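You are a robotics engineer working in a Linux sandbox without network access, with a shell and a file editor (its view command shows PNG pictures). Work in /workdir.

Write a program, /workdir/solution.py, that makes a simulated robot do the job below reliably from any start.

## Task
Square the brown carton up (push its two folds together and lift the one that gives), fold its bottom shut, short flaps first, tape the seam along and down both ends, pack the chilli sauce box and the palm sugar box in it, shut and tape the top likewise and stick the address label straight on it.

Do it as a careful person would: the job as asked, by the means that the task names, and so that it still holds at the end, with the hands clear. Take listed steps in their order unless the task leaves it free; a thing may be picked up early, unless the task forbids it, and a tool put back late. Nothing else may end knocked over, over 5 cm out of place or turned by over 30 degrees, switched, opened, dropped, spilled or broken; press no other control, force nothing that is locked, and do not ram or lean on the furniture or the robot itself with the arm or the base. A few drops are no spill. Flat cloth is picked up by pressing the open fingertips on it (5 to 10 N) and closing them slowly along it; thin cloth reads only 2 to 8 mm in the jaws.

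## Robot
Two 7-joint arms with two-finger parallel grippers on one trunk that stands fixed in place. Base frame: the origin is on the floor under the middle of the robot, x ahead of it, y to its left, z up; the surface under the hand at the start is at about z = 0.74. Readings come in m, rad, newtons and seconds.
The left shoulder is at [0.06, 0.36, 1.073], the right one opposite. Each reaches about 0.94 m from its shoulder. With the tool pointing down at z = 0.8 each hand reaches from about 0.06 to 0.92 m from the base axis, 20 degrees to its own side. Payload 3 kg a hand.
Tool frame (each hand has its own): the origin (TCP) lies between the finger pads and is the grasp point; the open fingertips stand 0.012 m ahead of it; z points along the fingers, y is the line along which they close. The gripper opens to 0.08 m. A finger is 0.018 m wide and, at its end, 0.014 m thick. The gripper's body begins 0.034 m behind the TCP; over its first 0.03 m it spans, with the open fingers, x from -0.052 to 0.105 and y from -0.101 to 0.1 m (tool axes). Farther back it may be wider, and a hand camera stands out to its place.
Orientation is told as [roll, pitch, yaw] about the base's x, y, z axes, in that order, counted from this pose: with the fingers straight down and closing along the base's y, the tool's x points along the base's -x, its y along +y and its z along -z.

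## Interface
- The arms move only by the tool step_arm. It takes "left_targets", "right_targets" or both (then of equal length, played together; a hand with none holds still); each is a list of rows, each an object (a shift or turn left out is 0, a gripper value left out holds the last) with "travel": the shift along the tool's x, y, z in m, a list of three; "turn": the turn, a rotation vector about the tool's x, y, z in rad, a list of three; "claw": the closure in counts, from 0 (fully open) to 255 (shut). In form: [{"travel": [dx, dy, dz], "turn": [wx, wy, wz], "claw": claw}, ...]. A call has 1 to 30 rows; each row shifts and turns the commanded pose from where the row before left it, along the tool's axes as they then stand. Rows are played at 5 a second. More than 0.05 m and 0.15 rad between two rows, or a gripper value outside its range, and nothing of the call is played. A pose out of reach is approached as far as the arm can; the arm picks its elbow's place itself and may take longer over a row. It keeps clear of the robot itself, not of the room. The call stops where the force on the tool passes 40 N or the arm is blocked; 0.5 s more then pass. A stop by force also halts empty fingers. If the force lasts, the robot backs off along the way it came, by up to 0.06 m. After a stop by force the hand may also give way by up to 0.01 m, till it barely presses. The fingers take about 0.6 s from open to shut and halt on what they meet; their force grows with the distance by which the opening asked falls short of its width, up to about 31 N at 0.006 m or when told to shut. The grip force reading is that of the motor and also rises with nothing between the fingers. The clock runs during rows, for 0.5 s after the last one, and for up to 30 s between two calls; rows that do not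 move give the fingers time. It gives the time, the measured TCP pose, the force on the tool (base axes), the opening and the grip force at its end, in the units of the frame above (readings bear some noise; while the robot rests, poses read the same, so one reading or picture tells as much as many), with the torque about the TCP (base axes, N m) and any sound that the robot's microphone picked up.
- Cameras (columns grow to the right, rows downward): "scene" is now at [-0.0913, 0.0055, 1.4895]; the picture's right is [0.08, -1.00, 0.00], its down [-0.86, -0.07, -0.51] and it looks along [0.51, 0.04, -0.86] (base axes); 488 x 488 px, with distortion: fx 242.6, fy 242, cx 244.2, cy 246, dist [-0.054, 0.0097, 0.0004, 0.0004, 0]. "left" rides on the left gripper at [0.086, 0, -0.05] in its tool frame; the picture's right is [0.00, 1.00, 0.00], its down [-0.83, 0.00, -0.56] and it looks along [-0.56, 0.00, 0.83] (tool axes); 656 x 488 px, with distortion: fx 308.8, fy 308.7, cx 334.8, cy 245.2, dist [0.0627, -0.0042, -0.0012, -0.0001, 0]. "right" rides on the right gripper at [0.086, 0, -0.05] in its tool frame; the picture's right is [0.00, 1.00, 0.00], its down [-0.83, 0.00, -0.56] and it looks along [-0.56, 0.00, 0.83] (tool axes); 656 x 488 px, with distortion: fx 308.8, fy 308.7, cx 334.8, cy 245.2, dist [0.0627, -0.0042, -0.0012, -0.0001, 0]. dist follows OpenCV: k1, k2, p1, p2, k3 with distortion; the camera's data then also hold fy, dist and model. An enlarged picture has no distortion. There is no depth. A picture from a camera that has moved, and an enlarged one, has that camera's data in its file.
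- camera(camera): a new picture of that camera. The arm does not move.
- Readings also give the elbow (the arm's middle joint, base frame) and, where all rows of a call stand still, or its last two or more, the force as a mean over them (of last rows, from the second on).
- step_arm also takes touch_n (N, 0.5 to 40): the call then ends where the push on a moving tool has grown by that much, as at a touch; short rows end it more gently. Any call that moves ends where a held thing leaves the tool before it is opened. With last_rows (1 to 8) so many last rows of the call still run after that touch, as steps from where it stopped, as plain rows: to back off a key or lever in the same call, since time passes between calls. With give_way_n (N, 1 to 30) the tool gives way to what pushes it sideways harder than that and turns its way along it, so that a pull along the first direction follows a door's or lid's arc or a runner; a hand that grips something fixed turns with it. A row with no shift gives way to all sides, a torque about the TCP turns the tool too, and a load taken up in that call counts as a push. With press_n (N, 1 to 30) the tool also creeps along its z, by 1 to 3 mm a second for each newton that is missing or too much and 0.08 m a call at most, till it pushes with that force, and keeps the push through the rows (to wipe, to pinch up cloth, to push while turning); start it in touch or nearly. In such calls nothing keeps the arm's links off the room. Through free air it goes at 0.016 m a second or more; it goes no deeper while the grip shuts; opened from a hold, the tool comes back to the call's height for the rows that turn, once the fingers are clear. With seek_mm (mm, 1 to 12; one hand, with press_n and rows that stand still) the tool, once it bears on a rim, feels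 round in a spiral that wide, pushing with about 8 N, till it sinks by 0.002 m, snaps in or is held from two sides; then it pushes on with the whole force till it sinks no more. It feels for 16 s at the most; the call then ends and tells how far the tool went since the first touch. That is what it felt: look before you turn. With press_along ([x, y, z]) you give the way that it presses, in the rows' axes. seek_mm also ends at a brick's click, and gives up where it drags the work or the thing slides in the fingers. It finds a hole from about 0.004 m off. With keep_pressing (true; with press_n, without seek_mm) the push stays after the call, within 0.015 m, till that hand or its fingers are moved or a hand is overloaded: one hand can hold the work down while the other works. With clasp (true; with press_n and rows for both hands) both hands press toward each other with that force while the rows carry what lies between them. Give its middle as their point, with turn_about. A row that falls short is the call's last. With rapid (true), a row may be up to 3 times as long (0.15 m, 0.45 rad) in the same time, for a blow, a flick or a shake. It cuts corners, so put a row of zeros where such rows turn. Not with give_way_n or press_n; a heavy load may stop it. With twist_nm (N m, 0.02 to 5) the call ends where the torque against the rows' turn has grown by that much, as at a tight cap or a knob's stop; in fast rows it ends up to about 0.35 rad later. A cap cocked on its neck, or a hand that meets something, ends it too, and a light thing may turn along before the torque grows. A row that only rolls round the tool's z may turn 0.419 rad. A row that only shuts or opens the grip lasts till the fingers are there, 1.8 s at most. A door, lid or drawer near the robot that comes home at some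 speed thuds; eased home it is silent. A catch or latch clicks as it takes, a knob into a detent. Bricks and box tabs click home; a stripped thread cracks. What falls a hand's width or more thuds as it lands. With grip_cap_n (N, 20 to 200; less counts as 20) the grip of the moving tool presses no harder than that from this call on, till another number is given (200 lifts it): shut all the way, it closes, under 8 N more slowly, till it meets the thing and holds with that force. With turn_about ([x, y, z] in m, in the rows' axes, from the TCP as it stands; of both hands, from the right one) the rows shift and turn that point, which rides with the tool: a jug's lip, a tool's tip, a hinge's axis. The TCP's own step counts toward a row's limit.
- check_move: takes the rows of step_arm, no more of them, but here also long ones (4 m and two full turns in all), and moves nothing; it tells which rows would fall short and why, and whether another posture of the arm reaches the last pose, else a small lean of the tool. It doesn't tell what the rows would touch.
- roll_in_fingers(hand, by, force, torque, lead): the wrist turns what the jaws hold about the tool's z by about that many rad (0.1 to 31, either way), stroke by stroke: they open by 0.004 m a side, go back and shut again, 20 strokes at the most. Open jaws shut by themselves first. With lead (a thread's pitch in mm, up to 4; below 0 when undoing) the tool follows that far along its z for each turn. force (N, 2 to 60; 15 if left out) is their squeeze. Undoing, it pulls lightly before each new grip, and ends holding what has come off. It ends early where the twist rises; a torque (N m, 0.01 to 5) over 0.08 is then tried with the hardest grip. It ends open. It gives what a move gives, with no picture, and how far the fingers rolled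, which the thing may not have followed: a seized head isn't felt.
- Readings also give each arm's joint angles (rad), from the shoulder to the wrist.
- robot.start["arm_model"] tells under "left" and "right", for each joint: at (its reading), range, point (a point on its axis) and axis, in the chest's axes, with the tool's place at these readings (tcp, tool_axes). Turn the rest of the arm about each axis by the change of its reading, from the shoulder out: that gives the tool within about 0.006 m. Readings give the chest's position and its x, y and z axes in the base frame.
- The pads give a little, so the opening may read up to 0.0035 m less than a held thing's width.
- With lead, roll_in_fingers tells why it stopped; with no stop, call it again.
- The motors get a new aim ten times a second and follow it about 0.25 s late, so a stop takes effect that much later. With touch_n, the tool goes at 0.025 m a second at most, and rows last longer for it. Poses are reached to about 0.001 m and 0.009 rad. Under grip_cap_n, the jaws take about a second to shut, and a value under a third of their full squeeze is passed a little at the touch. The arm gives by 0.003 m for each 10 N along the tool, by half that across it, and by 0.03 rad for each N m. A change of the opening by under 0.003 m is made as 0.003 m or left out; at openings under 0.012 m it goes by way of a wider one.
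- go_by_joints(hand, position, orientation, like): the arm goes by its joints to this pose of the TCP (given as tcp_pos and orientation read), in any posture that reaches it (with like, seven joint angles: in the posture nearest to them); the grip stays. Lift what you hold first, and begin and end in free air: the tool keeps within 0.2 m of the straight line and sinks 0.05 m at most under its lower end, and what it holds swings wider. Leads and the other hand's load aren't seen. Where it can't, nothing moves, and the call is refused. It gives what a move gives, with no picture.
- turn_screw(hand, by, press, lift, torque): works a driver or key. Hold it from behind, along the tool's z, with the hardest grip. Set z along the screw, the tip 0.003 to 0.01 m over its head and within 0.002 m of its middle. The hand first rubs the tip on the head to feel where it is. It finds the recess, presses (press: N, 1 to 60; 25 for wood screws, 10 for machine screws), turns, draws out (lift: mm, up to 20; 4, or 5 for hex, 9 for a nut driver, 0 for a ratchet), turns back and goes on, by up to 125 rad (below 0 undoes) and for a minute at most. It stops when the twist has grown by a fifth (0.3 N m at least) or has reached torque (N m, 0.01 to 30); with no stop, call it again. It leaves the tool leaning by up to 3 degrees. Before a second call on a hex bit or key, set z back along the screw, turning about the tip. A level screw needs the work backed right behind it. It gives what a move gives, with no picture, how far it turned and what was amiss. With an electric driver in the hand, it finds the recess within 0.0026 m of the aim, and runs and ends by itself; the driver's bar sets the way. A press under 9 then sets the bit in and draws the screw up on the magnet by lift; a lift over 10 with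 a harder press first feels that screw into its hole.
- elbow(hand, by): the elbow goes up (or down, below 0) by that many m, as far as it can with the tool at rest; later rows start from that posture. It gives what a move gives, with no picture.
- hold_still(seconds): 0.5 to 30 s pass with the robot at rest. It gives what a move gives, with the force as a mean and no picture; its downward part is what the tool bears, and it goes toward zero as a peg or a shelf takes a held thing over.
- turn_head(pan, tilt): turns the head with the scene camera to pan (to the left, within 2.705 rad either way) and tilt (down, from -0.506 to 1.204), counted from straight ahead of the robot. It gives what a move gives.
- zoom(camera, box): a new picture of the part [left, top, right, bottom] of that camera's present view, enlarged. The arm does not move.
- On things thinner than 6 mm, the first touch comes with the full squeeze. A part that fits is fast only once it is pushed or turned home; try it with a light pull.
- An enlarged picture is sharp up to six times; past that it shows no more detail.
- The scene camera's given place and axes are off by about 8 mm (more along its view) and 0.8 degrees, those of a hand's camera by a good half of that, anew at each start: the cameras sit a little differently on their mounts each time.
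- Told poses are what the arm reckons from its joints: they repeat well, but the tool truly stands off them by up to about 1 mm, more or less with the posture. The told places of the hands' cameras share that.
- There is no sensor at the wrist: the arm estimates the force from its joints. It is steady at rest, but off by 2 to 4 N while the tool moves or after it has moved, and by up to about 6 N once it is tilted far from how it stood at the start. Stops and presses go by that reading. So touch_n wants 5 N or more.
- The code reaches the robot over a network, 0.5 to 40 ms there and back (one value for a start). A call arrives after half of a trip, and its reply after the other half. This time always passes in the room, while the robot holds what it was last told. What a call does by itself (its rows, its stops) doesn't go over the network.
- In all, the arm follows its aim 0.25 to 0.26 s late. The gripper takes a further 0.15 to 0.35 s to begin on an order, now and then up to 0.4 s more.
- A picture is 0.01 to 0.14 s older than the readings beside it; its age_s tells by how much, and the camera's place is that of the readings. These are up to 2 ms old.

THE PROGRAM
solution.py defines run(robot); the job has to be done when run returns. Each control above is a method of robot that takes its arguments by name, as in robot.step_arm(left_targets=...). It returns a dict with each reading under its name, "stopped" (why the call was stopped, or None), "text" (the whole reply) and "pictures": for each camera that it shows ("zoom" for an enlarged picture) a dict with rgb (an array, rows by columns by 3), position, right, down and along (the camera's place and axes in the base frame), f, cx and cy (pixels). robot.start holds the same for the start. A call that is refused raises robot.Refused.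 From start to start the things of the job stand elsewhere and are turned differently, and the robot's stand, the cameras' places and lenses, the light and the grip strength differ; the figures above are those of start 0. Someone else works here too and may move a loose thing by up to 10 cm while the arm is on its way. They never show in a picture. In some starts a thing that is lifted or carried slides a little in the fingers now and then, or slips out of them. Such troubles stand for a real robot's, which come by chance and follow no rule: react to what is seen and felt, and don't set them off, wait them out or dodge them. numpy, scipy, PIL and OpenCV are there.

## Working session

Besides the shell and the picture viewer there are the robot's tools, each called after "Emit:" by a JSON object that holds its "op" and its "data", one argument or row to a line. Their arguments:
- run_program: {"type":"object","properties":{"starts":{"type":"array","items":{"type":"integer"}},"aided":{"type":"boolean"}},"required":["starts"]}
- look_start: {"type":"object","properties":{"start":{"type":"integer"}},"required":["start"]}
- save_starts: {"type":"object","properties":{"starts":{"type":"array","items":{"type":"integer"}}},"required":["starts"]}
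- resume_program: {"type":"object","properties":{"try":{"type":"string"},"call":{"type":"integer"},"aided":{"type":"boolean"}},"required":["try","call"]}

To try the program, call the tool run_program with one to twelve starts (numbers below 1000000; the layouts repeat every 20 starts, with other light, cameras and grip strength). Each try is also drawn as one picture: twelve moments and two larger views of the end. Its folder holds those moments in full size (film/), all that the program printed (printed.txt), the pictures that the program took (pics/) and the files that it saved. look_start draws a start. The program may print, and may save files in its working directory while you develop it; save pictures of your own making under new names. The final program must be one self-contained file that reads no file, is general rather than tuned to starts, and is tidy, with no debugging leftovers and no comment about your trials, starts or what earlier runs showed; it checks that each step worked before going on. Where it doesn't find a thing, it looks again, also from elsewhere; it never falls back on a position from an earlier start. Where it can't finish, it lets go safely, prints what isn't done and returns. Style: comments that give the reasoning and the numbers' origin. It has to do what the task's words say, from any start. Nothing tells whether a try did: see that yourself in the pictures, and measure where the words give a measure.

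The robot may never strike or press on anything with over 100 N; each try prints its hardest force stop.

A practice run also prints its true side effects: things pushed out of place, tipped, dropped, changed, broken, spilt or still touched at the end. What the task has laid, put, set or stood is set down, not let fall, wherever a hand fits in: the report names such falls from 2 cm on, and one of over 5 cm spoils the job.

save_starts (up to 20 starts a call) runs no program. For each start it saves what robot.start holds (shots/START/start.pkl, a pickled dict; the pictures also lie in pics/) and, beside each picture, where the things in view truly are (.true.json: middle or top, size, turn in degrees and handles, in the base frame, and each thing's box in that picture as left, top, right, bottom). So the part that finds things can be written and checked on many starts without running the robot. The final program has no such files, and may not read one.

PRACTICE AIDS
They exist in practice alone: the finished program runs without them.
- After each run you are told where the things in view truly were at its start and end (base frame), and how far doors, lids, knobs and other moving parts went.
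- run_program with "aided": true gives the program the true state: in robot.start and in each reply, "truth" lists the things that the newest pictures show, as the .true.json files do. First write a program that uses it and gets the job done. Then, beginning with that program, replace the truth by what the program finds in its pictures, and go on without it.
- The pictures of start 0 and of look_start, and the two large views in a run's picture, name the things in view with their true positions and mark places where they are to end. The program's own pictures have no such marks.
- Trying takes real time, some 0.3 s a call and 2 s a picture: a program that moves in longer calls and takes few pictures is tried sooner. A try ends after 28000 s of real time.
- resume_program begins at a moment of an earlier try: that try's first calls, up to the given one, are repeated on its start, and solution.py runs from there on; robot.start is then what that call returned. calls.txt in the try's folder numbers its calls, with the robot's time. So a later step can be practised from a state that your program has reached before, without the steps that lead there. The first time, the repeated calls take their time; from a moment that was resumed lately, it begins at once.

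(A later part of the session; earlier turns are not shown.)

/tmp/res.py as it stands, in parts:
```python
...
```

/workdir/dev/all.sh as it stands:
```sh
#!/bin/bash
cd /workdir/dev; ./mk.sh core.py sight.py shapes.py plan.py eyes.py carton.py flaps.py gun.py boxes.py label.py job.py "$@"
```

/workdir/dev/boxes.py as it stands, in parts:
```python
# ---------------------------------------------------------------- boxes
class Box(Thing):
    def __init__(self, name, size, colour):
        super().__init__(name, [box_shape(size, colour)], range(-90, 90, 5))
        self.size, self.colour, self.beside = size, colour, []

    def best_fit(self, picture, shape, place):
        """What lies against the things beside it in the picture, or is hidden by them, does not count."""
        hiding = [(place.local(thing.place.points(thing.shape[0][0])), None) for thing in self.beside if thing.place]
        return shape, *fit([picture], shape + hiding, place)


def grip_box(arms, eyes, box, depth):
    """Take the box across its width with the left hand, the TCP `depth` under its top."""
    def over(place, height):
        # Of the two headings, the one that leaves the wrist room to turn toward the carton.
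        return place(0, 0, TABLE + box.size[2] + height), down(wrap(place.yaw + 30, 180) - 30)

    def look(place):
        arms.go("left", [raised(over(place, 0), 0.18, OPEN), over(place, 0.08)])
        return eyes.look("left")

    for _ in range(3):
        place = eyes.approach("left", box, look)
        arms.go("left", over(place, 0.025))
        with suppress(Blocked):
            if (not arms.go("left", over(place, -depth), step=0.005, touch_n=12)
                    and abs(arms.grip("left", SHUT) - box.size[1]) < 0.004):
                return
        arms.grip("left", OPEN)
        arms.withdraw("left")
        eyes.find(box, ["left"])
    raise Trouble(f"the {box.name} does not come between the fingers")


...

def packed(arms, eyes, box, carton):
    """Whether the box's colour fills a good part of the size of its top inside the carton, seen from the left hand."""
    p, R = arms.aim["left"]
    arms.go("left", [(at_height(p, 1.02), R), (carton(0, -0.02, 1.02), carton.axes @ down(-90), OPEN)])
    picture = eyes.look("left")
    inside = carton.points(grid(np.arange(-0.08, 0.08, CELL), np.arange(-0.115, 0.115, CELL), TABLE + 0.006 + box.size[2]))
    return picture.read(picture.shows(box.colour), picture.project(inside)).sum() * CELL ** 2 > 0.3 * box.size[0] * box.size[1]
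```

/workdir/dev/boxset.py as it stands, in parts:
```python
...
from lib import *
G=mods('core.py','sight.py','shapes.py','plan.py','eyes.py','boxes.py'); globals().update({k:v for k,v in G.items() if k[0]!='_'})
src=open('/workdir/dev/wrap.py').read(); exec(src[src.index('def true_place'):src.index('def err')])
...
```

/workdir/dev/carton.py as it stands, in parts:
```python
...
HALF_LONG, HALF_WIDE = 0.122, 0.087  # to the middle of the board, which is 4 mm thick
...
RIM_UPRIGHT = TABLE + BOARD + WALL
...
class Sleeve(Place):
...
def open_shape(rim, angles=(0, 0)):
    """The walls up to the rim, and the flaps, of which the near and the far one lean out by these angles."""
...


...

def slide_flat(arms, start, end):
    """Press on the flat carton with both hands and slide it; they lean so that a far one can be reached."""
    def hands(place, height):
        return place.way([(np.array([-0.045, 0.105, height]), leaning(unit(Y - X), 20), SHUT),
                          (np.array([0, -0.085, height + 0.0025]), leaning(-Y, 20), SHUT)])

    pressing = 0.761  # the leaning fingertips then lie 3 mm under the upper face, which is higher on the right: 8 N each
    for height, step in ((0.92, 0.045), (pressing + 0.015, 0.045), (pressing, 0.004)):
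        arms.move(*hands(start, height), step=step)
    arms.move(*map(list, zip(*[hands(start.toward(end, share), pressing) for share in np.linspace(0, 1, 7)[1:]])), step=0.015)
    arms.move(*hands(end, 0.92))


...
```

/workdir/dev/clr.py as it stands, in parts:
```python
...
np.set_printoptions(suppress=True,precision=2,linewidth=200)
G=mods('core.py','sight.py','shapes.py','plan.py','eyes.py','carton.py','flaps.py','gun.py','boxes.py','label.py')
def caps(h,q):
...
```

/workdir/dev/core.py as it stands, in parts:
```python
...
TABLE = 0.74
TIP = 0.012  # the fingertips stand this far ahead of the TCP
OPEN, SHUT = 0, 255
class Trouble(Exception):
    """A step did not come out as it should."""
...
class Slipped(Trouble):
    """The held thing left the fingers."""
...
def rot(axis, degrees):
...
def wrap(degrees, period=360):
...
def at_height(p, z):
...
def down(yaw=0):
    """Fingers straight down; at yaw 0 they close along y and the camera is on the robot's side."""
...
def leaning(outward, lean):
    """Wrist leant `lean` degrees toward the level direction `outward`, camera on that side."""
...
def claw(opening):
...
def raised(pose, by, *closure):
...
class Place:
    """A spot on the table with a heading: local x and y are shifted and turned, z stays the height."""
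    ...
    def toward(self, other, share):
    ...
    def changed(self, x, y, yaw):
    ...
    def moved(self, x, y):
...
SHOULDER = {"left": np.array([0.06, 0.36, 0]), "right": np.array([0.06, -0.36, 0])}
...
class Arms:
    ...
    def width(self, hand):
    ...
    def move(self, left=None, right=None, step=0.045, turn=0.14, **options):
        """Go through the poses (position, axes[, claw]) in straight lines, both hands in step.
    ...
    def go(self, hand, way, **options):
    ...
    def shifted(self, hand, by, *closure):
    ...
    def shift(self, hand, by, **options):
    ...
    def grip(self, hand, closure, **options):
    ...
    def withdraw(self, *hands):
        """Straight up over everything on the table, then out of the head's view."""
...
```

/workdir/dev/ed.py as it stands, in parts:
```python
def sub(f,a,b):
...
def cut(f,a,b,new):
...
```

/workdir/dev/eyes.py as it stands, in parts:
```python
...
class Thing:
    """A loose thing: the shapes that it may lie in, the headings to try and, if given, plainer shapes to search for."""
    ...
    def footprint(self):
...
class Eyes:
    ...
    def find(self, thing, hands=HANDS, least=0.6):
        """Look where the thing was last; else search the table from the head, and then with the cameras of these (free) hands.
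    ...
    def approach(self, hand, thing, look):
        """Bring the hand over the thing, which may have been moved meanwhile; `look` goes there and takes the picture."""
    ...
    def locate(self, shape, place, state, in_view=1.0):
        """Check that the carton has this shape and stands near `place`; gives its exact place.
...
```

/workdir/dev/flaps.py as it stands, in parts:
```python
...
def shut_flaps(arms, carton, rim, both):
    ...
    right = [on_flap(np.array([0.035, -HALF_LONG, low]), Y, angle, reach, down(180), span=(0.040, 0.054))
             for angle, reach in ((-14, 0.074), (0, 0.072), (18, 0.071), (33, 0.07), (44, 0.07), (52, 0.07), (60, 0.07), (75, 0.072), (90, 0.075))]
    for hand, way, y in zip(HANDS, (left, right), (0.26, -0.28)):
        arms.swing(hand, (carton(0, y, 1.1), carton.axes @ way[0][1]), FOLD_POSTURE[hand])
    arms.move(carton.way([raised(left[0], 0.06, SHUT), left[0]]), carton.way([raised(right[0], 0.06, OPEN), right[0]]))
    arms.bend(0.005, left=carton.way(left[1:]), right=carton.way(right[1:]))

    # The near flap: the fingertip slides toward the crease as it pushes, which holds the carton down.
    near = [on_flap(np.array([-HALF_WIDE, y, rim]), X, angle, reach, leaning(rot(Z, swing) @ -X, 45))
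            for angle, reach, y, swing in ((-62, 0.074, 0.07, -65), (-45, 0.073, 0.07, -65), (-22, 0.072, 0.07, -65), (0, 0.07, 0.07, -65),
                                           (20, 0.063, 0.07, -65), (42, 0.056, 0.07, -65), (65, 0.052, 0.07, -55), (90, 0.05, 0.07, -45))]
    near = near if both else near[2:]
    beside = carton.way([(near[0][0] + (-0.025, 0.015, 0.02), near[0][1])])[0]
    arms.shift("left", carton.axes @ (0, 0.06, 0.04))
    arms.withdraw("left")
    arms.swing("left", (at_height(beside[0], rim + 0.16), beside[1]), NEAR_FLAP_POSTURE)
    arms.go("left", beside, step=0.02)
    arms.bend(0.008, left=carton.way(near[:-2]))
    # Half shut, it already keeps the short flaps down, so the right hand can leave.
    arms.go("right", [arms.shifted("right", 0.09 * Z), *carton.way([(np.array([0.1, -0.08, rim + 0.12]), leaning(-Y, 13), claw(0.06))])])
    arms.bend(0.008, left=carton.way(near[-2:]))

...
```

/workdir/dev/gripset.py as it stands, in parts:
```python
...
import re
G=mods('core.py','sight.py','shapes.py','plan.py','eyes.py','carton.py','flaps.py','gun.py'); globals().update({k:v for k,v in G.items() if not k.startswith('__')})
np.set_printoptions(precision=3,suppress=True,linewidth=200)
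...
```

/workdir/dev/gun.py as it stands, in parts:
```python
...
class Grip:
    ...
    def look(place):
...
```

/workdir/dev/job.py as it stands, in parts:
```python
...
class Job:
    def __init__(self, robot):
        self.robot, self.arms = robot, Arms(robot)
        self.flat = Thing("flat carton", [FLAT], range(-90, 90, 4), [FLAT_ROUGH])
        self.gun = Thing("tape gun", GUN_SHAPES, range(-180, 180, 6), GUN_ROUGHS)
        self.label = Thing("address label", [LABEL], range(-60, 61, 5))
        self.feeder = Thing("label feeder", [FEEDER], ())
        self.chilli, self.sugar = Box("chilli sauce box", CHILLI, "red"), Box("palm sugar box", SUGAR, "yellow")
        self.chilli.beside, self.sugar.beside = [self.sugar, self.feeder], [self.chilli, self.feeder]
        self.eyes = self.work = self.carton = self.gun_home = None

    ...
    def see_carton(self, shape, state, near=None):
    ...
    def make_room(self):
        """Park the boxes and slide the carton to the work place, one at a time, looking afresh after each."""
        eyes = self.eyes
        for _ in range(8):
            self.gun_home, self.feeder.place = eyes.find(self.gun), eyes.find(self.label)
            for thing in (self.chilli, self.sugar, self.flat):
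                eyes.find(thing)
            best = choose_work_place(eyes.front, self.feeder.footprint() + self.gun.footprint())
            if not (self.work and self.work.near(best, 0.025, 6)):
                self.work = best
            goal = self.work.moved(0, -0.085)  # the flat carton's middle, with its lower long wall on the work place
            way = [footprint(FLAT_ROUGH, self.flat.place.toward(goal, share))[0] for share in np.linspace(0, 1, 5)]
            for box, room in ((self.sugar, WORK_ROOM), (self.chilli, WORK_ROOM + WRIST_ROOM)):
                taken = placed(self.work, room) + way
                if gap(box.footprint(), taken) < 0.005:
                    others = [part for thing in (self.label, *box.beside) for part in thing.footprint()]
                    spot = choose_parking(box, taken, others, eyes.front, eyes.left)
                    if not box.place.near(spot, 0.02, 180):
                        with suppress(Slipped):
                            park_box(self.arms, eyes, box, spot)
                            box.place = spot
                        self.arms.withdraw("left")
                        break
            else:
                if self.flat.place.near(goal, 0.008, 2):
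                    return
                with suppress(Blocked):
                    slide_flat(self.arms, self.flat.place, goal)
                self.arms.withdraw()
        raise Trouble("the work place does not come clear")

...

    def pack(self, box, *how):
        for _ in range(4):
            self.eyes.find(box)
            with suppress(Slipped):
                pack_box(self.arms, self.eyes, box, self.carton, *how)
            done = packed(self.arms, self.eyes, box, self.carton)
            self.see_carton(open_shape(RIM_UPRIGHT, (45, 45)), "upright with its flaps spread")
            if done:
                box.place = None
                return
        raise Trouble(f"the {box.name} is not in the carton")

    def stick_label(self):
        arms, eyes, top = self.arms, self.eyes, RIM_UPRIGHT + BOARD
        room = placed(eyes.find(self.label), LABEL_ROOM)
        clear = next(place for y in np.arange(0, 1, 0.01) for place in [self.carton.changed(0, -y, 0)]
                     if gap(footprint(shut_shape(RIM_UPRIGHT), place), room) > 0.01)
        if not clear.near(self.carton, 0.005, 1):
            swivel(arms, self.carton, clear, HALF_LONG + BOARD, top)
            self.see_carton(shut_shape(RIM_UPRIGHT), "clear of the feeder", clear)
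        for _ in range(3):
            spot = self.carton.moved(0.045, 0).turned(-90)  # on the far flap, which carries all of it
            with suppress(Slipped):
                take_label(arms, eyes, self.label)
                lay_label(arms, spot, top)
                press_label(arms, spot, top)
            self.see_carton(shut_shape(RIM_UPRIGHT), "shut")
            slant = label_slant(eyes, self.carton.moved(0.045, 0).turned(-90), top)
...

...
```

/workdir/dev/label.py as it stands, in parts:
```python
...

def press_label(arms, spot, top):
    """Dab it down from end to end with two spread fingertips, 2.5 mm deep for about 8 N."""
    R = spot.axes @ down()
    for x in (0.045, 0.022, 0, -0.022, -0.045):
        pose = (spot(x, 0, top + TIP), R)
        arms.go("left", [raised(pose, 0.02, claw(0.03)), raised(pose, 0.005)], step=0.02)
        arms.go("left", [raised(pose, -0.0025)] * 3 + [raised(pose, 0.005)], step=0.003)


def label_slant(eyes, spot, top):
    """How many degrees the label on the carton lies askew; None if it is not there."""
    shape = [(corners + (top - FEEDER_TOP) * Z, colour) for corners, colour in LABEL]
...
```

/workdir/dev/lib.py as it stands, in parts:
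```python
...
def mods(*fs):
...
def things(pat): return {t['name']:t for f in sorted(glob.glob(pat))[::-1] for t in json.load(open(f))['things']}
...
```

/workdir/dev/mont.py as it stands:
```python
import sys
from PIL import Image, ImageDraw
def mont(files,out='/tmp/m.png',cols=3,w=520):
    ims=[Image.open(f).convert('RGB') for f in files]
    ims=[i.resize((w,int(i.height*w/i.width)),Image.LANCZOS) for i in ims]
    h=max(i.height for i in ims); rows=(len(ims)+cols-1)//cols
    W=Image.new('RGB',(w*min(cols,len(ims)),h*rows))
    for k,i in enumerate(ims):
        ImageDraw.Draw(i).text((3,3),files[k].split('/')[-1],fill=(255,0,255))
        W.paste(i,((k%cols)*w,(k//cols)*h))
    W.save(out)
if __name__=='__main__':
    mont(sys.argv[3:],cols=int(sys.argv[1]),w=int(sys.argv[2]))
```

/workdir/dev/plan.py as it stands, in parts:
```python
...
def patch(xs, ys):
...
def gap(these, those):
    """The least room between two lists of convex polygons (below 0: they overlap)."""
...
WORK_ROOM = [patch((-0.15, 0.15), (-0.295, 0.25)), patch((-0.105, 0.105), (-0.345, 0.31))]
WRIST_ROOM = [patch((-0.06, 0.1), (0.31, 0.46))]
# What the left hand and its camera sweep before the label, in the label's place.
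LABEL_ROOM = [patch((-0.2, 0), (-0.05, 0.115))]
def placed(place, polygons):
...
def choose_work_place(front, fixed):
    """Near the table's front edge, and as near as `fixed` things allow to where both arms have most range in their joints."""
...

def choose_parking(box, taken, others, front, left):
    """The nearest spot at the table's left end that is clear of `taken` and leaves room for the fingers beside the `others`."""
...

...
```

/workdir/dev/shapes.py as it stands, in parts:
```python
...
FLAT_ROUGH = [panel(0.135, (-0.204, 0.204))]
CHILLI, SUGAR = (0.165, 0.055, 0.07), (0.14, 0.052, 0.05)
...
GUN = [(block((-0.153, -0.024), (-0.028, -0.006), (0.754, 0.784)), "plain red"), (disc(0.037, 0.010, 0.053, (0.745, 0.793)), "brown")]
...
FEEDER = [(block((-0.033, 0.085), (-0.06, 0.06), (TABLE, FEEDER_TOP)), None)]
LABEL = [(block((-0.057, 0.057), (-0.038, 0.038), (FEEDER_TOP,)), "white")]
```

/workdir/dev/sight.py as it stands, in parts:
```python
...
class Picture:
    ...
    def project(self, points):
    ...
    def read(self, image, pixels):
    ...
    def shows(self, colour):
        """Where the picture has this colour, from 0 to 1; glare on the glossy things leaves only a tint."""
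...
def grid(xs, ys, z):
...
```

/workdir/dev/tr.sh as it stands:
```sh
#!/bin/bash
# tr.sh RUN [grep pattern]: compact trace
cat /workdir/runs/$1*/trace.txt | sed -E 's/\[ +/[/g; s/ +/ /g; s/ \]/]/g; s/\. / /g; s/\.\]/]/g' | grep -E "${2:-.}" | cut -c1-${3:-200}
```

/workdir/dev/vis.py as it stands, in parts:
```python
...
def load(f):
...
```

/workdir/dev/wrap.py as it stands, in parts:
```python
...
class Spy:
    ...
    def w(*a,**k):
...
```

View /tmp/m.png

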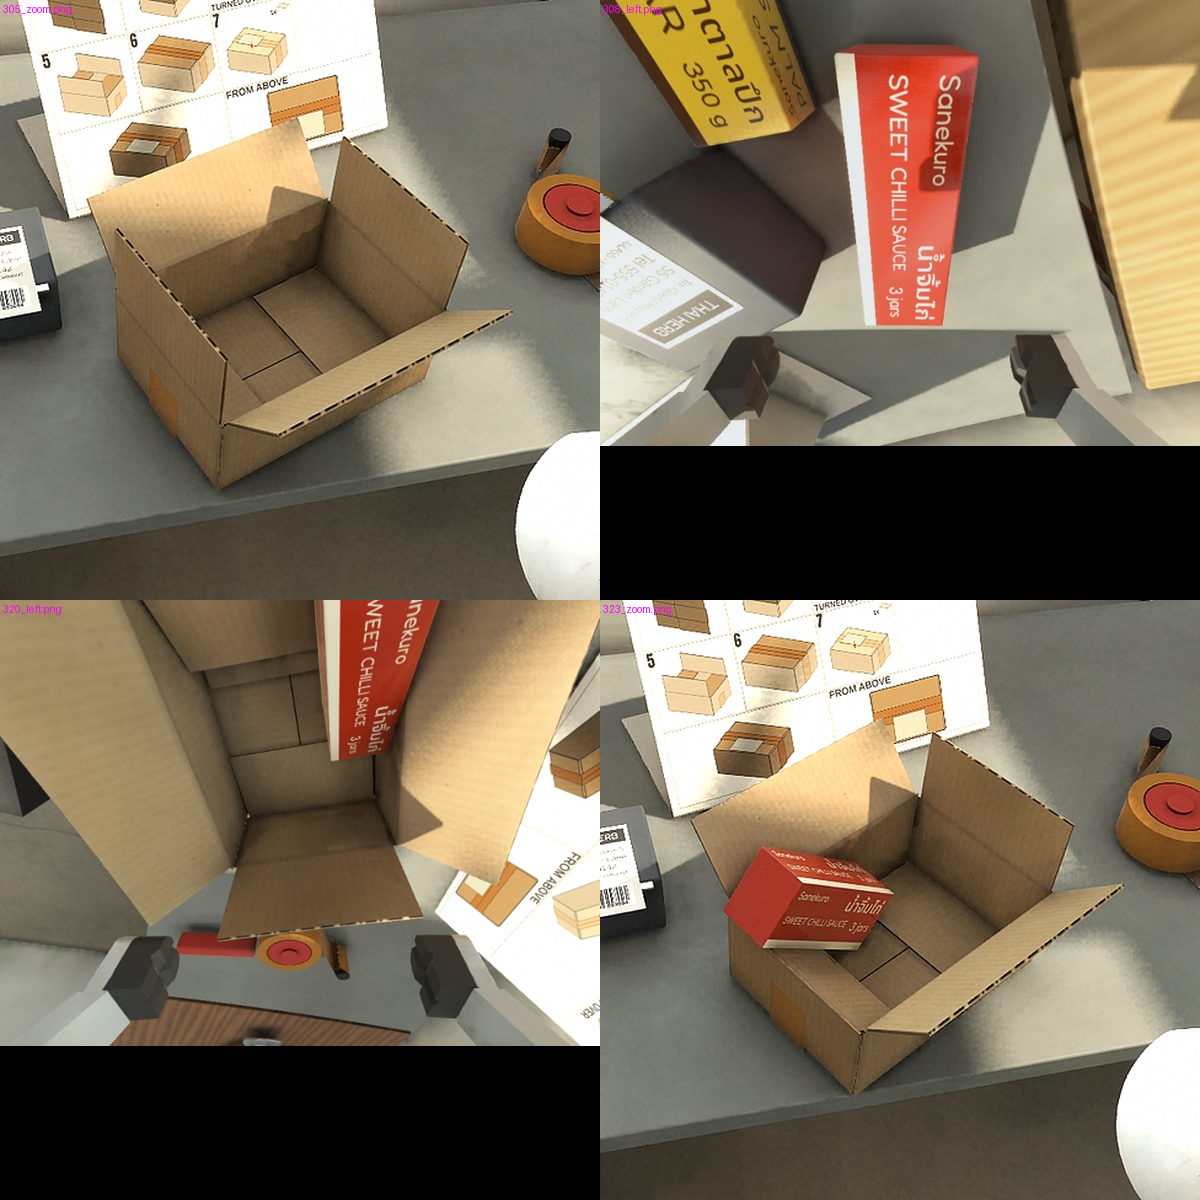

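```bash
cd /workdir/dev && cat > /tmp/x419.py <<'E'
def pack_box(arms, eyes, box, carton, side, roll, height):
    grip_box(arms, eyes, box, 0.004)
    p, R = arms.aim["left"]
    level, rolled = carton.axes @ down(-90), carton.axes @ rot(Y, -side * roll) @ down(-90)
    q = carton(side * 0.028, -0.02, height)
    eyes.look('left')
    for pose in [(at_height(p, 1.02), R), ((at_height(p,1.02)+carton(0, -0.02, 1.02))/2, level),(carton(0, -0.02, 1.02), level), (carton(0.01 * side, -0.02, 0.92), level),
                     (at_height(q, 0.88), rolled), (q + 0.025 * Z, rolled)]:
        arms.go('left',pose,step=0.03); eyes.look('left'); arms.robot.zoom(camera='scene',box=[130,130,370,370])
    raise Trouble('x')
E
python3 res.py 99:419 5 6 /tmp/x419.py
```

```text
1656 /workdir/solution.py
099_start419 264
```

Emit:
{"op": "resume_program", "data": {
  "try": "099_start419",
  "call": 264,
  "aided": true
}}

```text
start 419: the program ran to its end; ended at 514 s after 34 calls; force stops 0; side effects: none; picture: runs/103_start419/film.png
truly, at the start (base frame, m): brown carton middle [0.515, -0.264, 0.742], turned -78.0 degrees; chilli sauce box middle [0.398, -0.048, 0.775], turned -36.0 degrees; brown carton inside top [0.471, -0.273, 0.828], turned -78.0 degrees; palm sugar box middle [0.468, 0.145, 0.765], turned -18.0 degrees; address label middle [0.556, 0.016, 0.815], turned -86.0 degrees; label feeder middle [0.582, 0.018, 0.777], turned -86.0 degrees; brown carton back bottom flap middle [0.457, -0.449, 0.752], turned to 0.0 degrees (shut 90.0, open 0.0); brown carton back wall middle [0.549, -0.43, 0.752], turned to 178.0 degrees (shut 90.0, open 0.0); brown carton back top flap middle [0.641, -0.411, 0.752], turned to 0.0 degrees (shut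 90.0, open 0.0); brown carton front bottom flap middle [0.423, -0.283, 0.742], turned to 0.0 degrees (shut 90.0, open 0.0); brown carton left bottom flap middle [0.42, -0.248, 0.749], turned to 0.0 degrees (shut 90.0, open 0.0); brown carton left wall middle [0.508, -0.229, 0.749], turned to 2.0 degrees (shut 90.0, open 0.0); red tape gun middle [0.522, -0.624, 0.769], turned 13.0 degrees; brown carton front top flap middle [0.607, -0.245, 0.742], turned to 0.0 degrees (shut 90.0, open 0.0); brown carton left top flap middle [0.596, -0.211, 0.749], turned to 0.0 degrees (shut 90.0, open 0.0); leaflet middle [0.83, -0.256, 0.873], turned -77.0 degrees
truly, at the end (base frame, m): brown carton middle [0.355, -0.447, 0.792], turned 98.0 degrees; chilli sauce box middle [0.475, -0.17, 0.775], turned -70.0 degrees; brown carton inside top [0.442, -0.435, 0.749], turned 98.0 degrees; palm sugar box middle [0.468, 0.145, 0.765], turned -18.0 degrees; address label middle [0.556, 0.016, 0.815], turned -86.0 degrees; brown carton left top flap middle [0.457, -0.553, 0.883], turned to 0.0 degrees (shut 90.0, open 0.0); brown carton front top flap middle [0.325, -0.452, 0.874], turned to -43.1 degrees (shut 90.0, open 0.0); brown carton back top flap middle [0.555, -0.413, 0.876], turned to -44.5 degrees (shut 90.0, open 0.0); brown carton right top flap middle [0.425, -0.325, 0.881], turned to 18.7 degrees (shut 90.0, open 0.0); brown carton left wall middle [0.458, -0.553, 0.794], turned to 87.8 degrees (shut 90.0, open 0.0); brown carton back wall middle [0.526, -0.417, 0.795], turned to 92.2 degrees (shut 90.0, open 0.0); jar lid middle [0.565, 0.47, 0.755], turned -90.0 degrees; brown carton left bottom flap middle [0.451, -0.51, 0.747], turned to 89.7 degrees (shut 90.0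, open 0.0); red tape gun middle [0.525, -0.625, 0.769], turned 12.0 degrees; brown carton right wall middle [0.424, -0.312, 0.794], turned to 87.8 degrees (shut 90.0, open 0.0); brown carton front bottom flap middle [0.399, -0.441, 0.742], turned to 89.3 degrees (shut 90.0, open 0.0)
truly, parts that move: brown carton back bottom flap turns from 90 (shut) to 0 (open) degrees: 0 at the start, -86.7 to 89.6 on the way, 89.2 at the end; brown carton back wall turns from 90 (shut) to 0 (open) degrees: 178 at the start, 45.1 to 178 on the way, 92.2 at the end; brown carton back top flap turns from 90 (shut) to 0 (open) degrees: 0 at the start, -90.5 to 2.9 on the way, -44.5 at the end; brown carton front bottom flap turns from 90 (shut) to 0 (open) degrees: 0 at the start, -1.6 to 89.3 on the way, 89.3 at the end; brown carton left bottom flap turns from 90 (shut) to 0 (open) degrees: 0 at the start, 0 to 90.3 on the way, 89.7 at the end; brown carton left wall turns from 90 (shut) to 0 (open) degrees: 2 at the start, 2 to 134.9 on the way, 87.8 at the end; brown carton front top flap turns from 90 (shut) to 0 (open) degrees: 0 at the start, -89.1 to 1.5 on the way, -43.1 at the end; brown carton left top flap turns from 90 (shut) to 0 (open) degrees: 0 at the start, 0 to 0 on the way, 0 at the end
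TROUBLE call 292 x [('<lambda>', 1364), ('pack', 1492), ('pack_box', 1654)]
```

```bash
cd /workdir; rm -f /tmp/m.png; P=runs/103_start419/pics; ls $P/*.png | tr '\n' ' ' | sed 's/runs\/103_start419\/pics\///g'; python3 dev/mont.py 4 400 $(ls $P/*_left.png $P/*_zoom.png | sort | tail -15 | head -12); dev/tr.sh 103_start419 step 150
```

```text
307_zoom.png 309_scene.png 310_scene.png 311_zoom.png 313_left.png 317_left.png 319_left.png 320_zoom.png 322_left.png 323_zoom.png 325_left.png 326_zoom.png 328_left.png 329_zoom.png 331_left.png 332_zoom.png 334_left.png 335_zoom.png 336_zoom.png 269 490 step grip_box approach:689 l[0.609 0.173 0.89] F[-1 3 0] w0.0797 q[0.2 0.4 0.1 2.1 -0.1 0.7 -0.1] 
271 491 step pack_box grip_box:1241 l[0.611 0.171 0.835] F[-0 2 -1] w0.0797 q[0.2 0.5 0.1 2.1 -0.1 0.6 -0.1] 
272 493 step pack_box grip_box:1243 l[0.611 0.171 0.807] F[-0 3 0] w0.0797 q[0.2 0.5 0.1 2.1 -0.1 0.5 -0.1] 
273 494 step pack_box grip_box:1244 l[0.611 0.171 0.807] F[0 1 1] w0.0550 q[0.2 0.5 0.1 2.1 -0.1 0.5 -0.1] 
275 496 step pack_box:1653 l[0.611 0.172 1.02] F[-0 3 -6] w0.0550 q[0.2 0.2 0.2 2 -0 1 -0.2] 
278 498 step pack_box:1653 l[0.535 -0.044 1.02] F[-0 3 -4] w0.0550 q[0.4 0.3 0.4 1.8 -0.1 1 -0.4] 
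281 501 step pack_box:1653 l[0.458 -0.26 1.021] F[-2 3 -4] w0.0550 q[0.7 0.7 0.4 1.2 -0.3 1.3 -0.1] 
284 502 step pack_box:1653 l[0.466 -0.256 0.922] F[0 4 -4] w0.0550 q[0.7 0.8 0.4 1.3 -0.3 1.1 -0.1] 
287 503 step pack_box:1653 l[0.483 -0.25 0.885] F[-3 1 2] w0.0550 q[0.9 0.8 0.2 1.4 -0.5 1 0.1] 
290 505 step pack_box:1653 l[0.483 -0.25 0.849] F[2 0 2] w0.0550 q[0.9 0.9 0.2 1.4 -0.6 0.9 0.1] 
294 507 step :0 l[0.483 -0.25 0.831] F[-1 3 -3] w0.0547 q[0.9 0.9 0.2 1.4 -0.6 0.9 0.1] stopped in row 5 (left hand): the force on the tool changed by
295 508 step :0 l[0.483 -0.25 0.832] F[-2 3 0] w0.0797 q[0.9 0.9 0.2 1.4 -0.6 0.9 0.2] 
296 509 step withdraw:240 l[0.482 -0.246 1.051] F[-0 2 1] w0.0797 q[0.9 0.6 0.2 1.3 -0.5 1.2 -0] 
298 514 step :0 r[0.45 -0.52 1.14] F[1 0 0] w0.0800 q[-0.3 -0.4 -0 2.3 -0 1.2 -0.4] 
```

View /tmp/m.png

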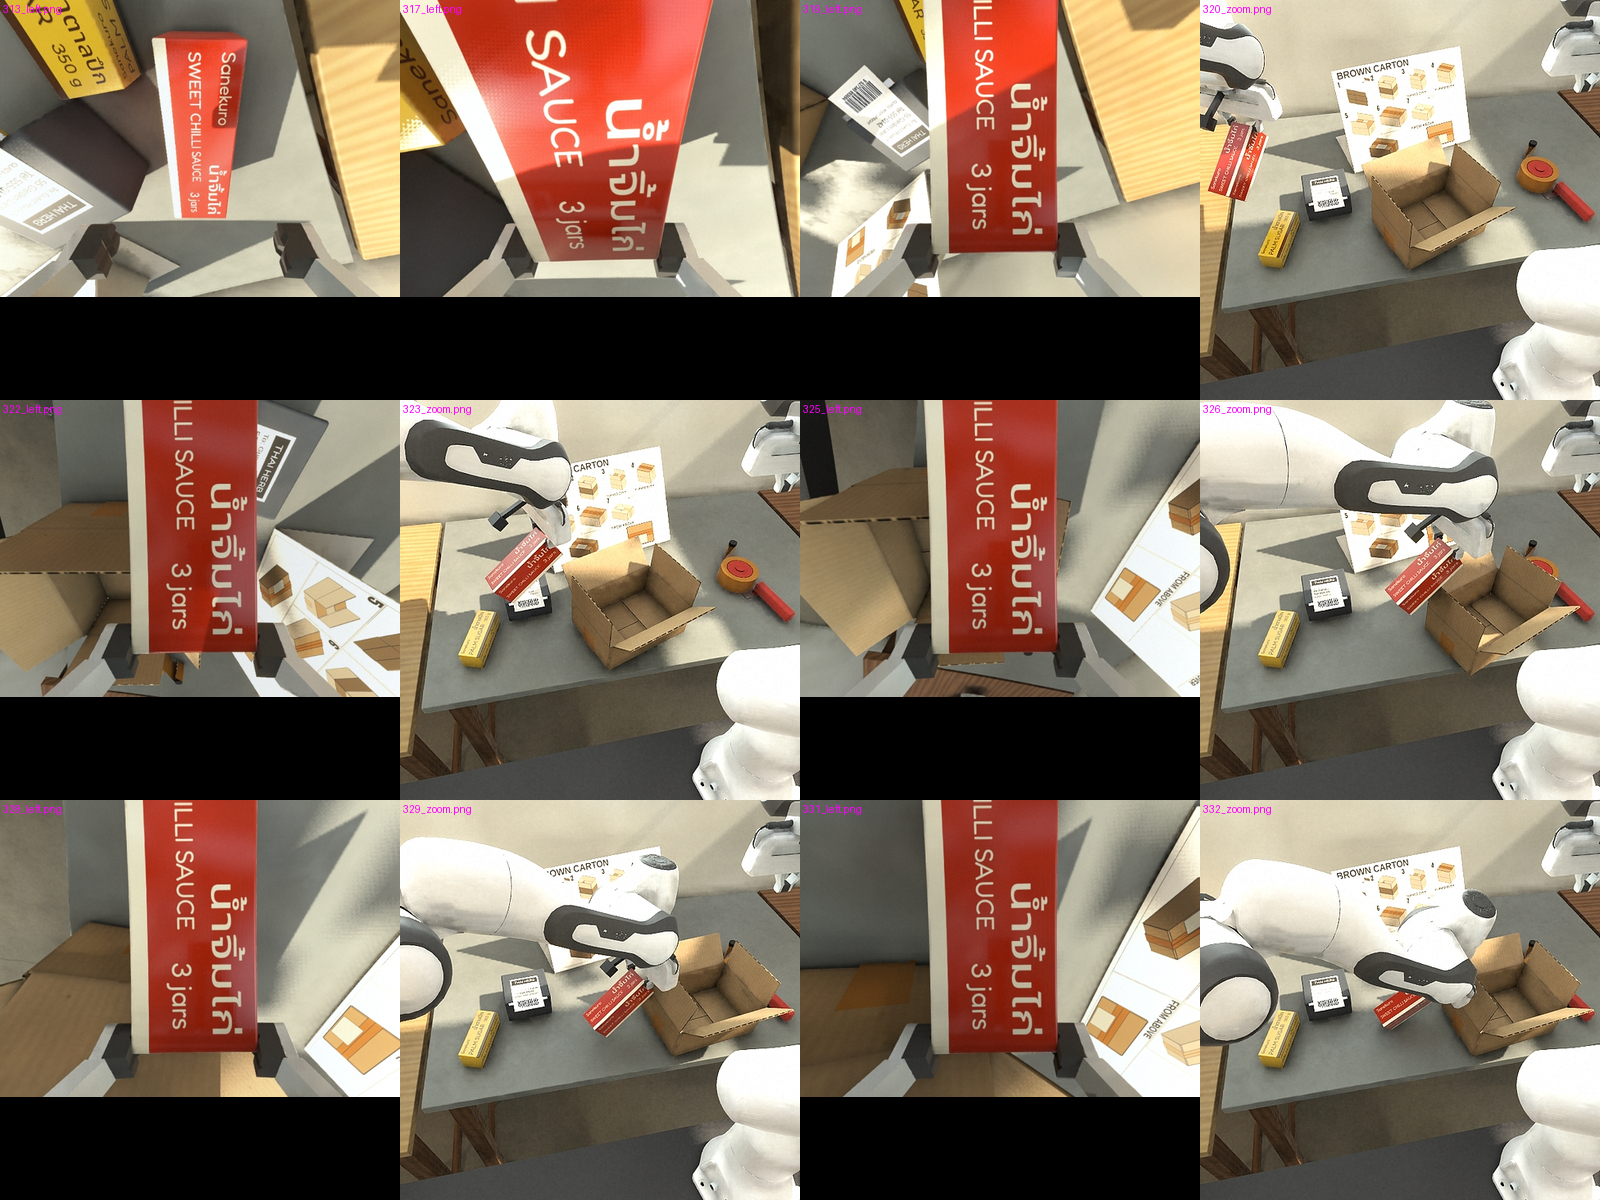

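```bash
cd /workdir/dev && cp boxes.py old/boxes_v3.py && cp plan.py old/plan_v3.py && cp job.py old/job_v3.py && python3 - <<'E'
from ed import *
# plan
cut('plan.py','def choose_parking','@@@END@@@','') if False else None
s=open('plan.py').read()
s=s[:s.index('def choose_parking')]+'''def choose_sliding_way(start, goal, fixed):
    """The flat carton's places from `start` to `goal`, by a detour where it would otherwise rub on `fixed` things."""
    def way(between):
        return [a.toward(b, share) for a, b in ((start, between), (between, goal)) for share in (0.25, 0.5, 0.75, 1)]

    def cost(change):
        rooms = [gap(footprint(FLAT_ROUGH, place), fixed) for place in way(half.changed(*change))]
        return np.hypot(*change[:2]) + 0.001 * abs(change[2]) + 20 * np.maximum(0.015 - np.array(rooms), 0).sum()

    half, turn = start.toward(goal, 0.5), goal.yaw - start.yaw
    changes = [(x, y, share * turn) for x in (-0.03, 0, 0.03) for y in np.arange(-0.15, 0.07, 0.03) for share in (-0.5, 0, 0.5)]
    return [start, *way(half.changed(*min(changes, key=cost)))]


def on_table(foot, front, left):
    """How far a footprint lies inside the table's front and left edges."""
    return min(foot[0][:, 0].min() - front, left - foot[0][:, 1].max())


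def choose_parking(box, taken, front, left):
    """The nearest spot at the table's left end that is clear of `taken` and leaves room for the fingers."""
    def cost(place):
        foot = footprint(box.shape, place)
        room = min(gap(foot, taken + others), gap(placed(place, FINGER_ROOM), others) + 0.01, on_table(foot, front, left) + 0.01)
        return np.linalg.norm(place.origin - box.place.origin) + 0.001 * abs(place.yaw + 45) + 20 * max(0.025 - room, 0)

    others = box.neighbours()
    spots = grid(front + np.arange(0.04, 0.5, 0.015), left - np.arange(0.04, 0.25, 0.015), 0).reshape(-1, 3)
    spots = spots[np.linalg.norm(spots - SHOULDER["left"], axis=1) < 0.77]  # the reach of a hand that points down
    return min((Place(x, y, yaw) for x, y, _ in spots for yaw in (-90, -60, -30, 0, 15)), key=cost)


def choose_free_spot(box, level, front, left):
    """The nearest spot that the box can be drawn to where nothing beside it reaches up to the fingers' `level`."""
    def cost(place):
        rubbing = now - min(gap(footprint(box.shape, box.place.toward(place, share)), others) for share in (0.25, 0.5, 1))
        crowded = 0.005 - gap(placed(place, FINGER_ROOM), box.neighbours(level))
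        overhang = -0.015 - on_table(footprint(box.shape, place), front, left)
        return np.linalg.norm(place.origin - box.place.origin) + 20 * np.maximum((rubbing, crowded, overhang), 0).sum()

    others = box.neighbours()
    now = min(gap(box.footprint(), others), 0.005)
    return min((box.place.moved(x, y) for x in np.arange(-0.12, 0.13, 0.02) for y in np.arange(-0.05, 0.06, 0.01)), key=cost)
'''
s=s.replace('''# What the left hand and its camera''','''# What the open fingers need round a box's middle.
FINGER_ROOM = [patch((-0.02, 0.02), (-0.06, 0.06))]
# What the left hand and its camera''')
open('plan.py','w').write(s)

s=open('boxes.py').read()
s=s[:s.index('    def best_fit')]+'''    def neighbours(self, level=TABLE):
        """The footprints of the things beside it that reach up over this level."""
        return [part for thing in self.beside if thing.place and thing.shape[0][0][:, 2].max() > level for part in thing.footprint()]

'''+s[s.index('    def best_fit'):s.index('def grip_box')]+'''def over_box(box, place, height):
    """The left hand's pose over the box; of the two headings, the one that leaves the wrist room to turn toward the carton."""
    return place(0, 0, TABLE + box.size[2] + height), down(wrap(place.yaw + 30, 180) - 30)


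def drag_box(arms, box, spot):
    """Press two spread fingertips on the box's top and draw it to `spot`."""
    arms.go("left", (*over_box(box, box.place, TIP + 0.008), claw(0.025)), step=0.02)
    with suppress(Blocked):
        # 4 mm too deep make 12 N.
        arms.go("left", [over_box(box, place, TIP - 0.004) for place in (box.place, spot)], step=0.004)
    arms.shift("left", 0.03 * Z)


def held_by_middle(arms, eyes, box, depth):
    """Whether the hand's picture has the box's top both near its end under the camera and well beyond the fingers."""
    picture, (p, R) = eyes.look("left"), arms.pose("left")
    colour = picture.shows(box.colour)
    patches = [p + grid(x + np.arange(0, 0.015, 0.002), np.arange(-0.016, 0.017, 0.002), -depth) @ R.T
               for x in (box.size[0] / 2 - 0.022, -0.05)]
    return all(picture.read(colour, picture.project(points)).mean() > 0.25 for points in patches)


def grip_box(arms, eyes, box, depth):
    """Take the box across its width with the left hand, the TCP `depth` under its top."""
    def look(place):
        arms.go("left", [raised(over_box(box, place, 0), 0.18, OPEN), over_box(box, place, 0.08)])
        return eyes.look("left")

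    level = TABLE + box.size[2] - depth - TIP
    for _ in range(5):
        place = eyes.approach("left", box, look)
        if gap(placed(place, FINGER_ROOM), box.neighbours(level)) < -0.005:
            drag_box(arms, box, choose_free_spot(box, level, eyes.front, eyes.left))
        else:
            arms.go("left", over_box(box, place, 0.025))
            with suppress(Blocked):
                if (not arms.go("left", over_box(box, place, -depth), step=0.005, touch_n=12)
                        and abs(arms.grip("left", SHUT) - box.size[1]) < 0.004 and held_by_middle(arms, eyes, box, depth)):
                    return
            arms.grip("left", OPEN)
        arms.withdraw("left")
        eyes.find(box, ["left"])
    raise Trouble(f"the {box.name} does not come between the fingers")


def check_held(arms, box):
    if arms.width("left") < box.size[1] / 2:
        raise Slipped(f"the {box.name} slipped")


def set_down(arms, box, pose):
    """Lower the held box from 15 mm over this pose till it stands, and let it go."""
    check_held(arms, box)
    arms.go("left", raised(pose, -0.002), step=0.002, touch_n=6)
    arms.grip("left", claw(box.size[1] + 0.016))


def park_box(arms, eyes, box, spot):
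    depth = min(0.012, box.size[2] - 0.046)  # which keeps the hand's body 5 mm over the feeder's top
    grip_box(arms, eyes, box, depth)
    goal = over_box(box, spot, -depth)
    arms.go("left", [arms.shifted("left", 0.09 * Z), raised(goal, 0.09), raised(goal, 0.015)], step=0.03)  # just over the feeder's top
    set_down(arms, box, goal)


def pack_box(arms, box, carton, side, roll, height):
    """Set the held box along the far (`side` 1) or the near wall (-1), with the TCP going down to `height`.

    The hand's body is wider than the carton, so the box is held by its very top, and the hand is
    rolled by `roll` degrees to lift that side of its body over the spread flap.
    """
    level, rolled = carton.axes @ down(-90), carton.axes @ rot(Y, -side * roll) @ down(-90)
    q = carton(side * 0.028, -0.02, height)
    way = [arms.aim["left"], (carton(0, -0.02, 1.02), level), (carton(0.01 * side, -0.02, 0.92), level),
           (at_height(q, 0.88), rolled), (q + 0.025 * Z, rolled)]
    with suppress(Blocked):
        arms.go("left", way[1:], step=0.03)
        check_held(arms, box)
        arms.go("left", (q, rolled), step=0.003, touch_n=6)
    if arms.pose("left")[0][2] > height + 0.02:  # it has come down on something, so it goes back to the table
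        start = over_box(box, box.place, -PACKING_DEPTH)
        arms.go("left", [*way[2::-1], raised(start, 0.015)], step=0.03)
        return set_down(arms, box, start)
    arms.grip("left", claw(box.size[1] + 0.008))
    arms.shift("left", carton.axes @ (-0.005 * side, 0, 0.03), step=0.006)
    arms.go("left", (carton(0, -0.02, 0.92), level))


'''+s[s.index('def packed'):]
s=s.replace('class Box(Thing):','PACKING_DEPTH = 0.004\n\n\nclass Box(Thing):')
open('boxes.py','w').write(s)

sub('job.py','''        self.chilli.beside, self.sugar.beside = [self.sugar, self.feeder], [self.chilli, self.feeder]
''','''        self.chilli.beside, self.sugar.beside = [self.sugar, self.feeder, self.label], [self.chilli, self.feeder, self.label]
''')
sub('job.py','''            best = choose_work_place(eyes.front, self.feeder.footprint() + self.gun.footprint())
''','''            fixed = self.feeder.footprint() + self.gun.footprint()
            best = choose_work_place(eyes.front, fixed)
''')
sub('job.py','''            way = [footprint(FLAT_ROUGH, self.flat.place.toward(goal, share))[0] for share in np.linspace(0, 1, 5)]
''','''            way = choose_sliding_way(self.flat.place, goal, fixed)
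''')
sub('job.py','''placed(self.work, room) + way
''','''placed(self.work, room) + [footprint(FLAT_ROUGH, place)[0] for place in way]
''')
sub('job.py','''                    others = [part for thing in (self.label, *box.beside) for part in thing.footprint()]
                    spot = choose_parking(box, taken, others, eyes.front, eyes.left)
''','''                    spot = choose_parking(box, taken, eyes.front, eyes.left)
''')
sub('job.py','slide_flat(self.arms, self.flat.place, goal)','slide_flat(self.arms, way)')
cut('job.py','    def pack(self','    def stick_label','''    def pack(self, box, *how):
        arms, eyes, shape = self.arms, self.eyes, open_shape(RIM_UPRIGHT, (45, 45))
        for _ in range(4):
            eyes.find(box)
            with suppress(Slipped):
                grip_box(arms, eyes, box, PACKING_DEPTH)
                arms.shift("left", (1.02 - arms.aim["left"][0][2]) * Z, step=0.03)
                self.carton = eyes.locate(shape, self.carton, "open for packing", in_view=0.6)
                pack_box(arms, box, self.carton, *how)
            done = packed(arms, eyes, box, self.carton)
            self.see_carton(shape, "open for packing")
            if done:
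                box.place = None
                return
        raise Trouble(f"the {box.name} is not in the carton")

''')
sub('carton.py','def slide_flat(arms, start, end):','def slide_flat(arms, way):')
sub('carton.py','and slide it; they lean','and slide it through these places; they lean')
sub('carton.py','''        arms.move(*hands(start, height), step=step)
    arms.move(*map(list, zip(*[hands(start.toward(end, share), pressing) for share in np.linspace(0, 1, 7)[1:]])), step=0.015)
    arms.move(*hands(end, 0.92))
''','''        arms.move(*hands(way[0], height), step=step)
    arms.move(*map(list, zip(*[hands(place, pressing) for place in way[1:]])), step=0.015)
    arms.move(*hands(way[-1], 0.92))
''')
sub('flaps.py','((-62, 0.074, 0.07, -65), (-45, 0.073, 0.07, -65), (-22, 0.072, 0.07, -65), (0, 0.07, 0.07, -65),\n                                           (20, 0.063, 0.07, -65), (42, 0.056, 0.07, -65), (65, 0.052, 0.07, -55), (90, 0.05, 0.07, -45))]','((-45, 0.073, -65), (-22, 0.072, -65), (0, 0.07, -65), (20, 0.063, -65),\n                                        (42, 0.056, -65), (65, 0.052, -55), (90, 0.05, -45))]')
sub('flaps.py','np.array([-HALF_WIDE, y, rim]), X, angle, reach, leaning(rot(Z, swing) @ -X, 45))\n            for angle, reach, y, swing in','np.array([-HALF_WIDE, 0.07, rim]), X, angle, reach, leaning(rot(Z, swing) @ -X, 45))\n            for angle, reach, swing in')
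sub('flaps.py','''    near = near if both else near[2:]
    beside = carton.way([(near[0][0] + (-0.025, 0.015, 0.02), near[0][1])])[0]
''','''    # It comes from below, since from above it would jam on the spread flap's edge.
    near = near if both else near[1:]
    beside = carton.way([(near[0][0] + (-0.038, 0.015, -0.012), near[0][1])])[0]
''')
cut('label.py','def press_label','def label_slant','''def press_label(arms, spot, top):
    """Dab it down from end to end with two spread fingertips, 2.5 mm deep for about 8 N; the right hand is the nearer."""
    arms.withdraw("left")
    poses = [(spot(x, 0, top + TIP), spot.axes @ down(180)) for x in (0.045, 0.022, 0, -0.022, -0.045)]
    arms.go("right", raised(poses[0], 0.15, claw(0.03)))
    for pose in poses:
        arms.go("right", [raised(pose, 0.02), raised(pose, 0.005)], step=0.02)
        arms.go("right", [raised(pose, -0.0025)] * 3 + [raised(pose, 0.005)], step=0.003)


''')
E
cat ed.py; cat > wayset.py <<'E'
from lib import *
G=mods('core.py','sight.py','shapes.py','plan.py','eyes.py','boxes.py'); globals().update({k:v for k,v in G.items() if not k.startswith('__')})
L=pickle.load(open('layouts.pkl','rb')); E=pickle.load(open('edges.pkl','rb'))
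def one(i):
    l=L[i]; gun=Place(*l['gun']); flat=Place(*l['flat']); e=(E[i][0],E[i][1]+0.005)
    lab=Thing('l',[LABEL],()); fe=Thing('f',[FEEDER],()); lab.place=fe.place=Place(*l['label'])
    fixed=fe.footprint()+footprint(GUN,gun); w=choose_work_place(e[0],fixed); goal=w.moved(0,-0.085)
    c,s=Box('c',CHILLI,'red'),Box('s',SUGAR,'yellow'); c.beside,s.beside=[s,fe,lab],[c,fe,lab]; c.place=Place(*l['chilli']); s.place=Place(*l['sugar'])
    t=time.time(); W=choose_sliding_way(flat,goal,fixed); t=time.time()-t
    way=[footprint(FLAT_ROUGH,p)[0] for p in W]
    o='%2d direct %.3f start %.3f planned %.3f half %s t%.1f'%(i,min(gap(footprint(FLAT_ROUGH,flat.toward(goal,sh)),fixed) for sh in np.linspace(0,1,20)),gap(way[:1],fixed),gap(way[1:],fixed),np.round(W[4].origin-flat.toward(goal,.5).origin,2)[:2],t)
    o+=' fing %.3f %.3f'%(gap(placed(c.place,FINGER_ROOM),c.neighbours()),gap(placed(s.place,FINGER_ROOM),s.neighbours()))
    for box,room in((s,WORK_ROOM),(c,WORK_ROOM+WRIST_ROOM)):
        taken=placed(w,room)+way
        if gap(box.footprint(),taken)<.005:
            box.place=choose_parking(box,taken,*e)
            o+=' | %s %.3f %.3f'%(box.name,gap(box.footprint(),taken),gap(box.footprint(),box.neighbours()))
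    o+=' fing %.3f %.3f'%(gap(placed(c.place,FINGER_ROOM),c.neighbours()),gap(placed(s.place,FINGER_ROOM),s.neighbours()))
    return o
from multiprocessing import Pool
print(*Pool(2).map(one,range(20)),sep='\n')
E
python3 wayset.py
```

```text
def sub(f,a,b):
    f='/workdir/dev/'+f; s=open(f).read(); assert s.count(a)==1,(f,a,s.count(a)); open(f,'w').write(s.replace(a,b))
def cut(f,a,b,new):
    f='/workdir/dev/'+f; s=open(f).read(); i=s.index(a); j=s.index(b,i) if b else len(s); open(f,'w').write(s[:i]+new+s[j:])
 0 direct 0.076 start 0.087 planned 0.077 half [0. 0.] t0.1 fing 0.058 0.055 | c 0.133 0.027 fing 0.021 0.077
 1 direct -0.011 start -0.011 planned 0.017 half [ 0.   -0.06] t0.1 fing 0.038 0.046 | c 0.083 0.028 fing 0.033 0.046
 2 direct 0.033 start 0.033 planned 0.033 half [0. 0.] t0.1 fing 0.001 0.007 | s 0.035 0.045 | c 0.034 0.031 fing 0.092 0.055
 3 direct -0.014 start -0.014 planned 0.014 half [ 0.   -0.09] t0.1 fing 0.069 0.085 | s 0.029 0.086 | c 0.086 0.027 fing 0.019 0.007
 4 direct -0.019 start -0.014 planned 0.018 half [ 0.   -0.12] t0.1 fing 0.058 0.063 | s 0.025 0.117 | c 0.038 0.025 fing 0.041 0.075
 5 direct 0.001 start 0.001 planned 0.019 half [ 0.   -0.06] t0.1 fing 0.012 0.017 | s 0.029 0.030 | c 0.100 0.051 fing 0.018 0.017
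 6 direct 0.051 start 0.051 planned 0.052 half [0. 0.] t0.1 fing 0.059 0.061 | s 0.026 0.051 | c 0.147 0.047 fing 0.015 0.051
 7 direct 0.028 start 0.028 planned 0.037 half [0. 0.] t0.1 fing -0.004 0.040 | s 0.028 0.045 | c 0.046 0.026 fing 0.029 -0.008
 8 direct 0.024 start 0.024 planned 0.028 half [0. 0.] t0.1 fing 0.043 0.043 | s 0.032 0.037 | c 0.098 0.039 fing 0.015 0.065
 9 direct -0.014 start -0.014 planned 0.016 half [ 0.   -0.12] t0.1 fing 0.050 0.105 | s 0.028 0.112 | c 0.040 0.029 fing 0.018 0.065
10 direct -0.031 start -0.014 planned 0.014 half [ 0.   -0.15] t0.1 fing 0.085 0.034 | s 0.031 0.038 | c 0.114 0.006 fing 0.009 -0.028
11 direct 0.058 start 0.076 planned 0.058 half [0. 0.] t0.1 fing 0.059 0.141 | s 0.027 0.086 | c 0.130 0.040 fing 0.018 0.016
12 direct 0.007 start 0.036 planned 0.018 half [0. 0.] t0.1 fing 0.029 0.054 | s 0.026 0.044 | c 0.134 0.028 fing 0.023 0.022
13 direct 0.008 start 0.062 planned 0.016 half [0. 0.] t0.1 fing 0.060 -0.004 | s 0.036 0.037 | c 0.142 0.039 fing 0.017 0.015
14 direct -0.043 start -0.018 planned 0.015 half [ 0.   -0.15] t0.1 fing 0.053 0.069 | s 0.029 0.058 | c 0.129 0.025 fing 0.016 0.014
15 direct 0.082 start 0.095 planned 0.082 half [0. 0.] t0.1 fing 0.092 0.102 | s 0.025 0.088 | c 0.133 0.031 fing 0.023 0.022
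16 direct 0.032 start 0.033 planned 0.032 half [0. 0.] t0.1 fing 0.013 0.000 | s 0.030 0.054 | c 0.113 0.027 fing 0.019 0.007
17 direct -0.038 start -0.038 planned -0.011 half [-0.03 -0.12] t0.1 fing 0.060 0.044 | c 0.186 0.030 fing 0.022 0.044
18 direct -0.046 start -0.046 planned -0.007 half [-0.03 -0.12] t0.1 fing 0.077 0.106 | c 0.091 0.032 fing 0.023 -0.001
19 direct -0.004 start -0.004 planned 0.015 half [-0.03 -0.06] t0.1 fing 0.051 0.036 | c 0.113 0.025 fing 0.022 0.018
```

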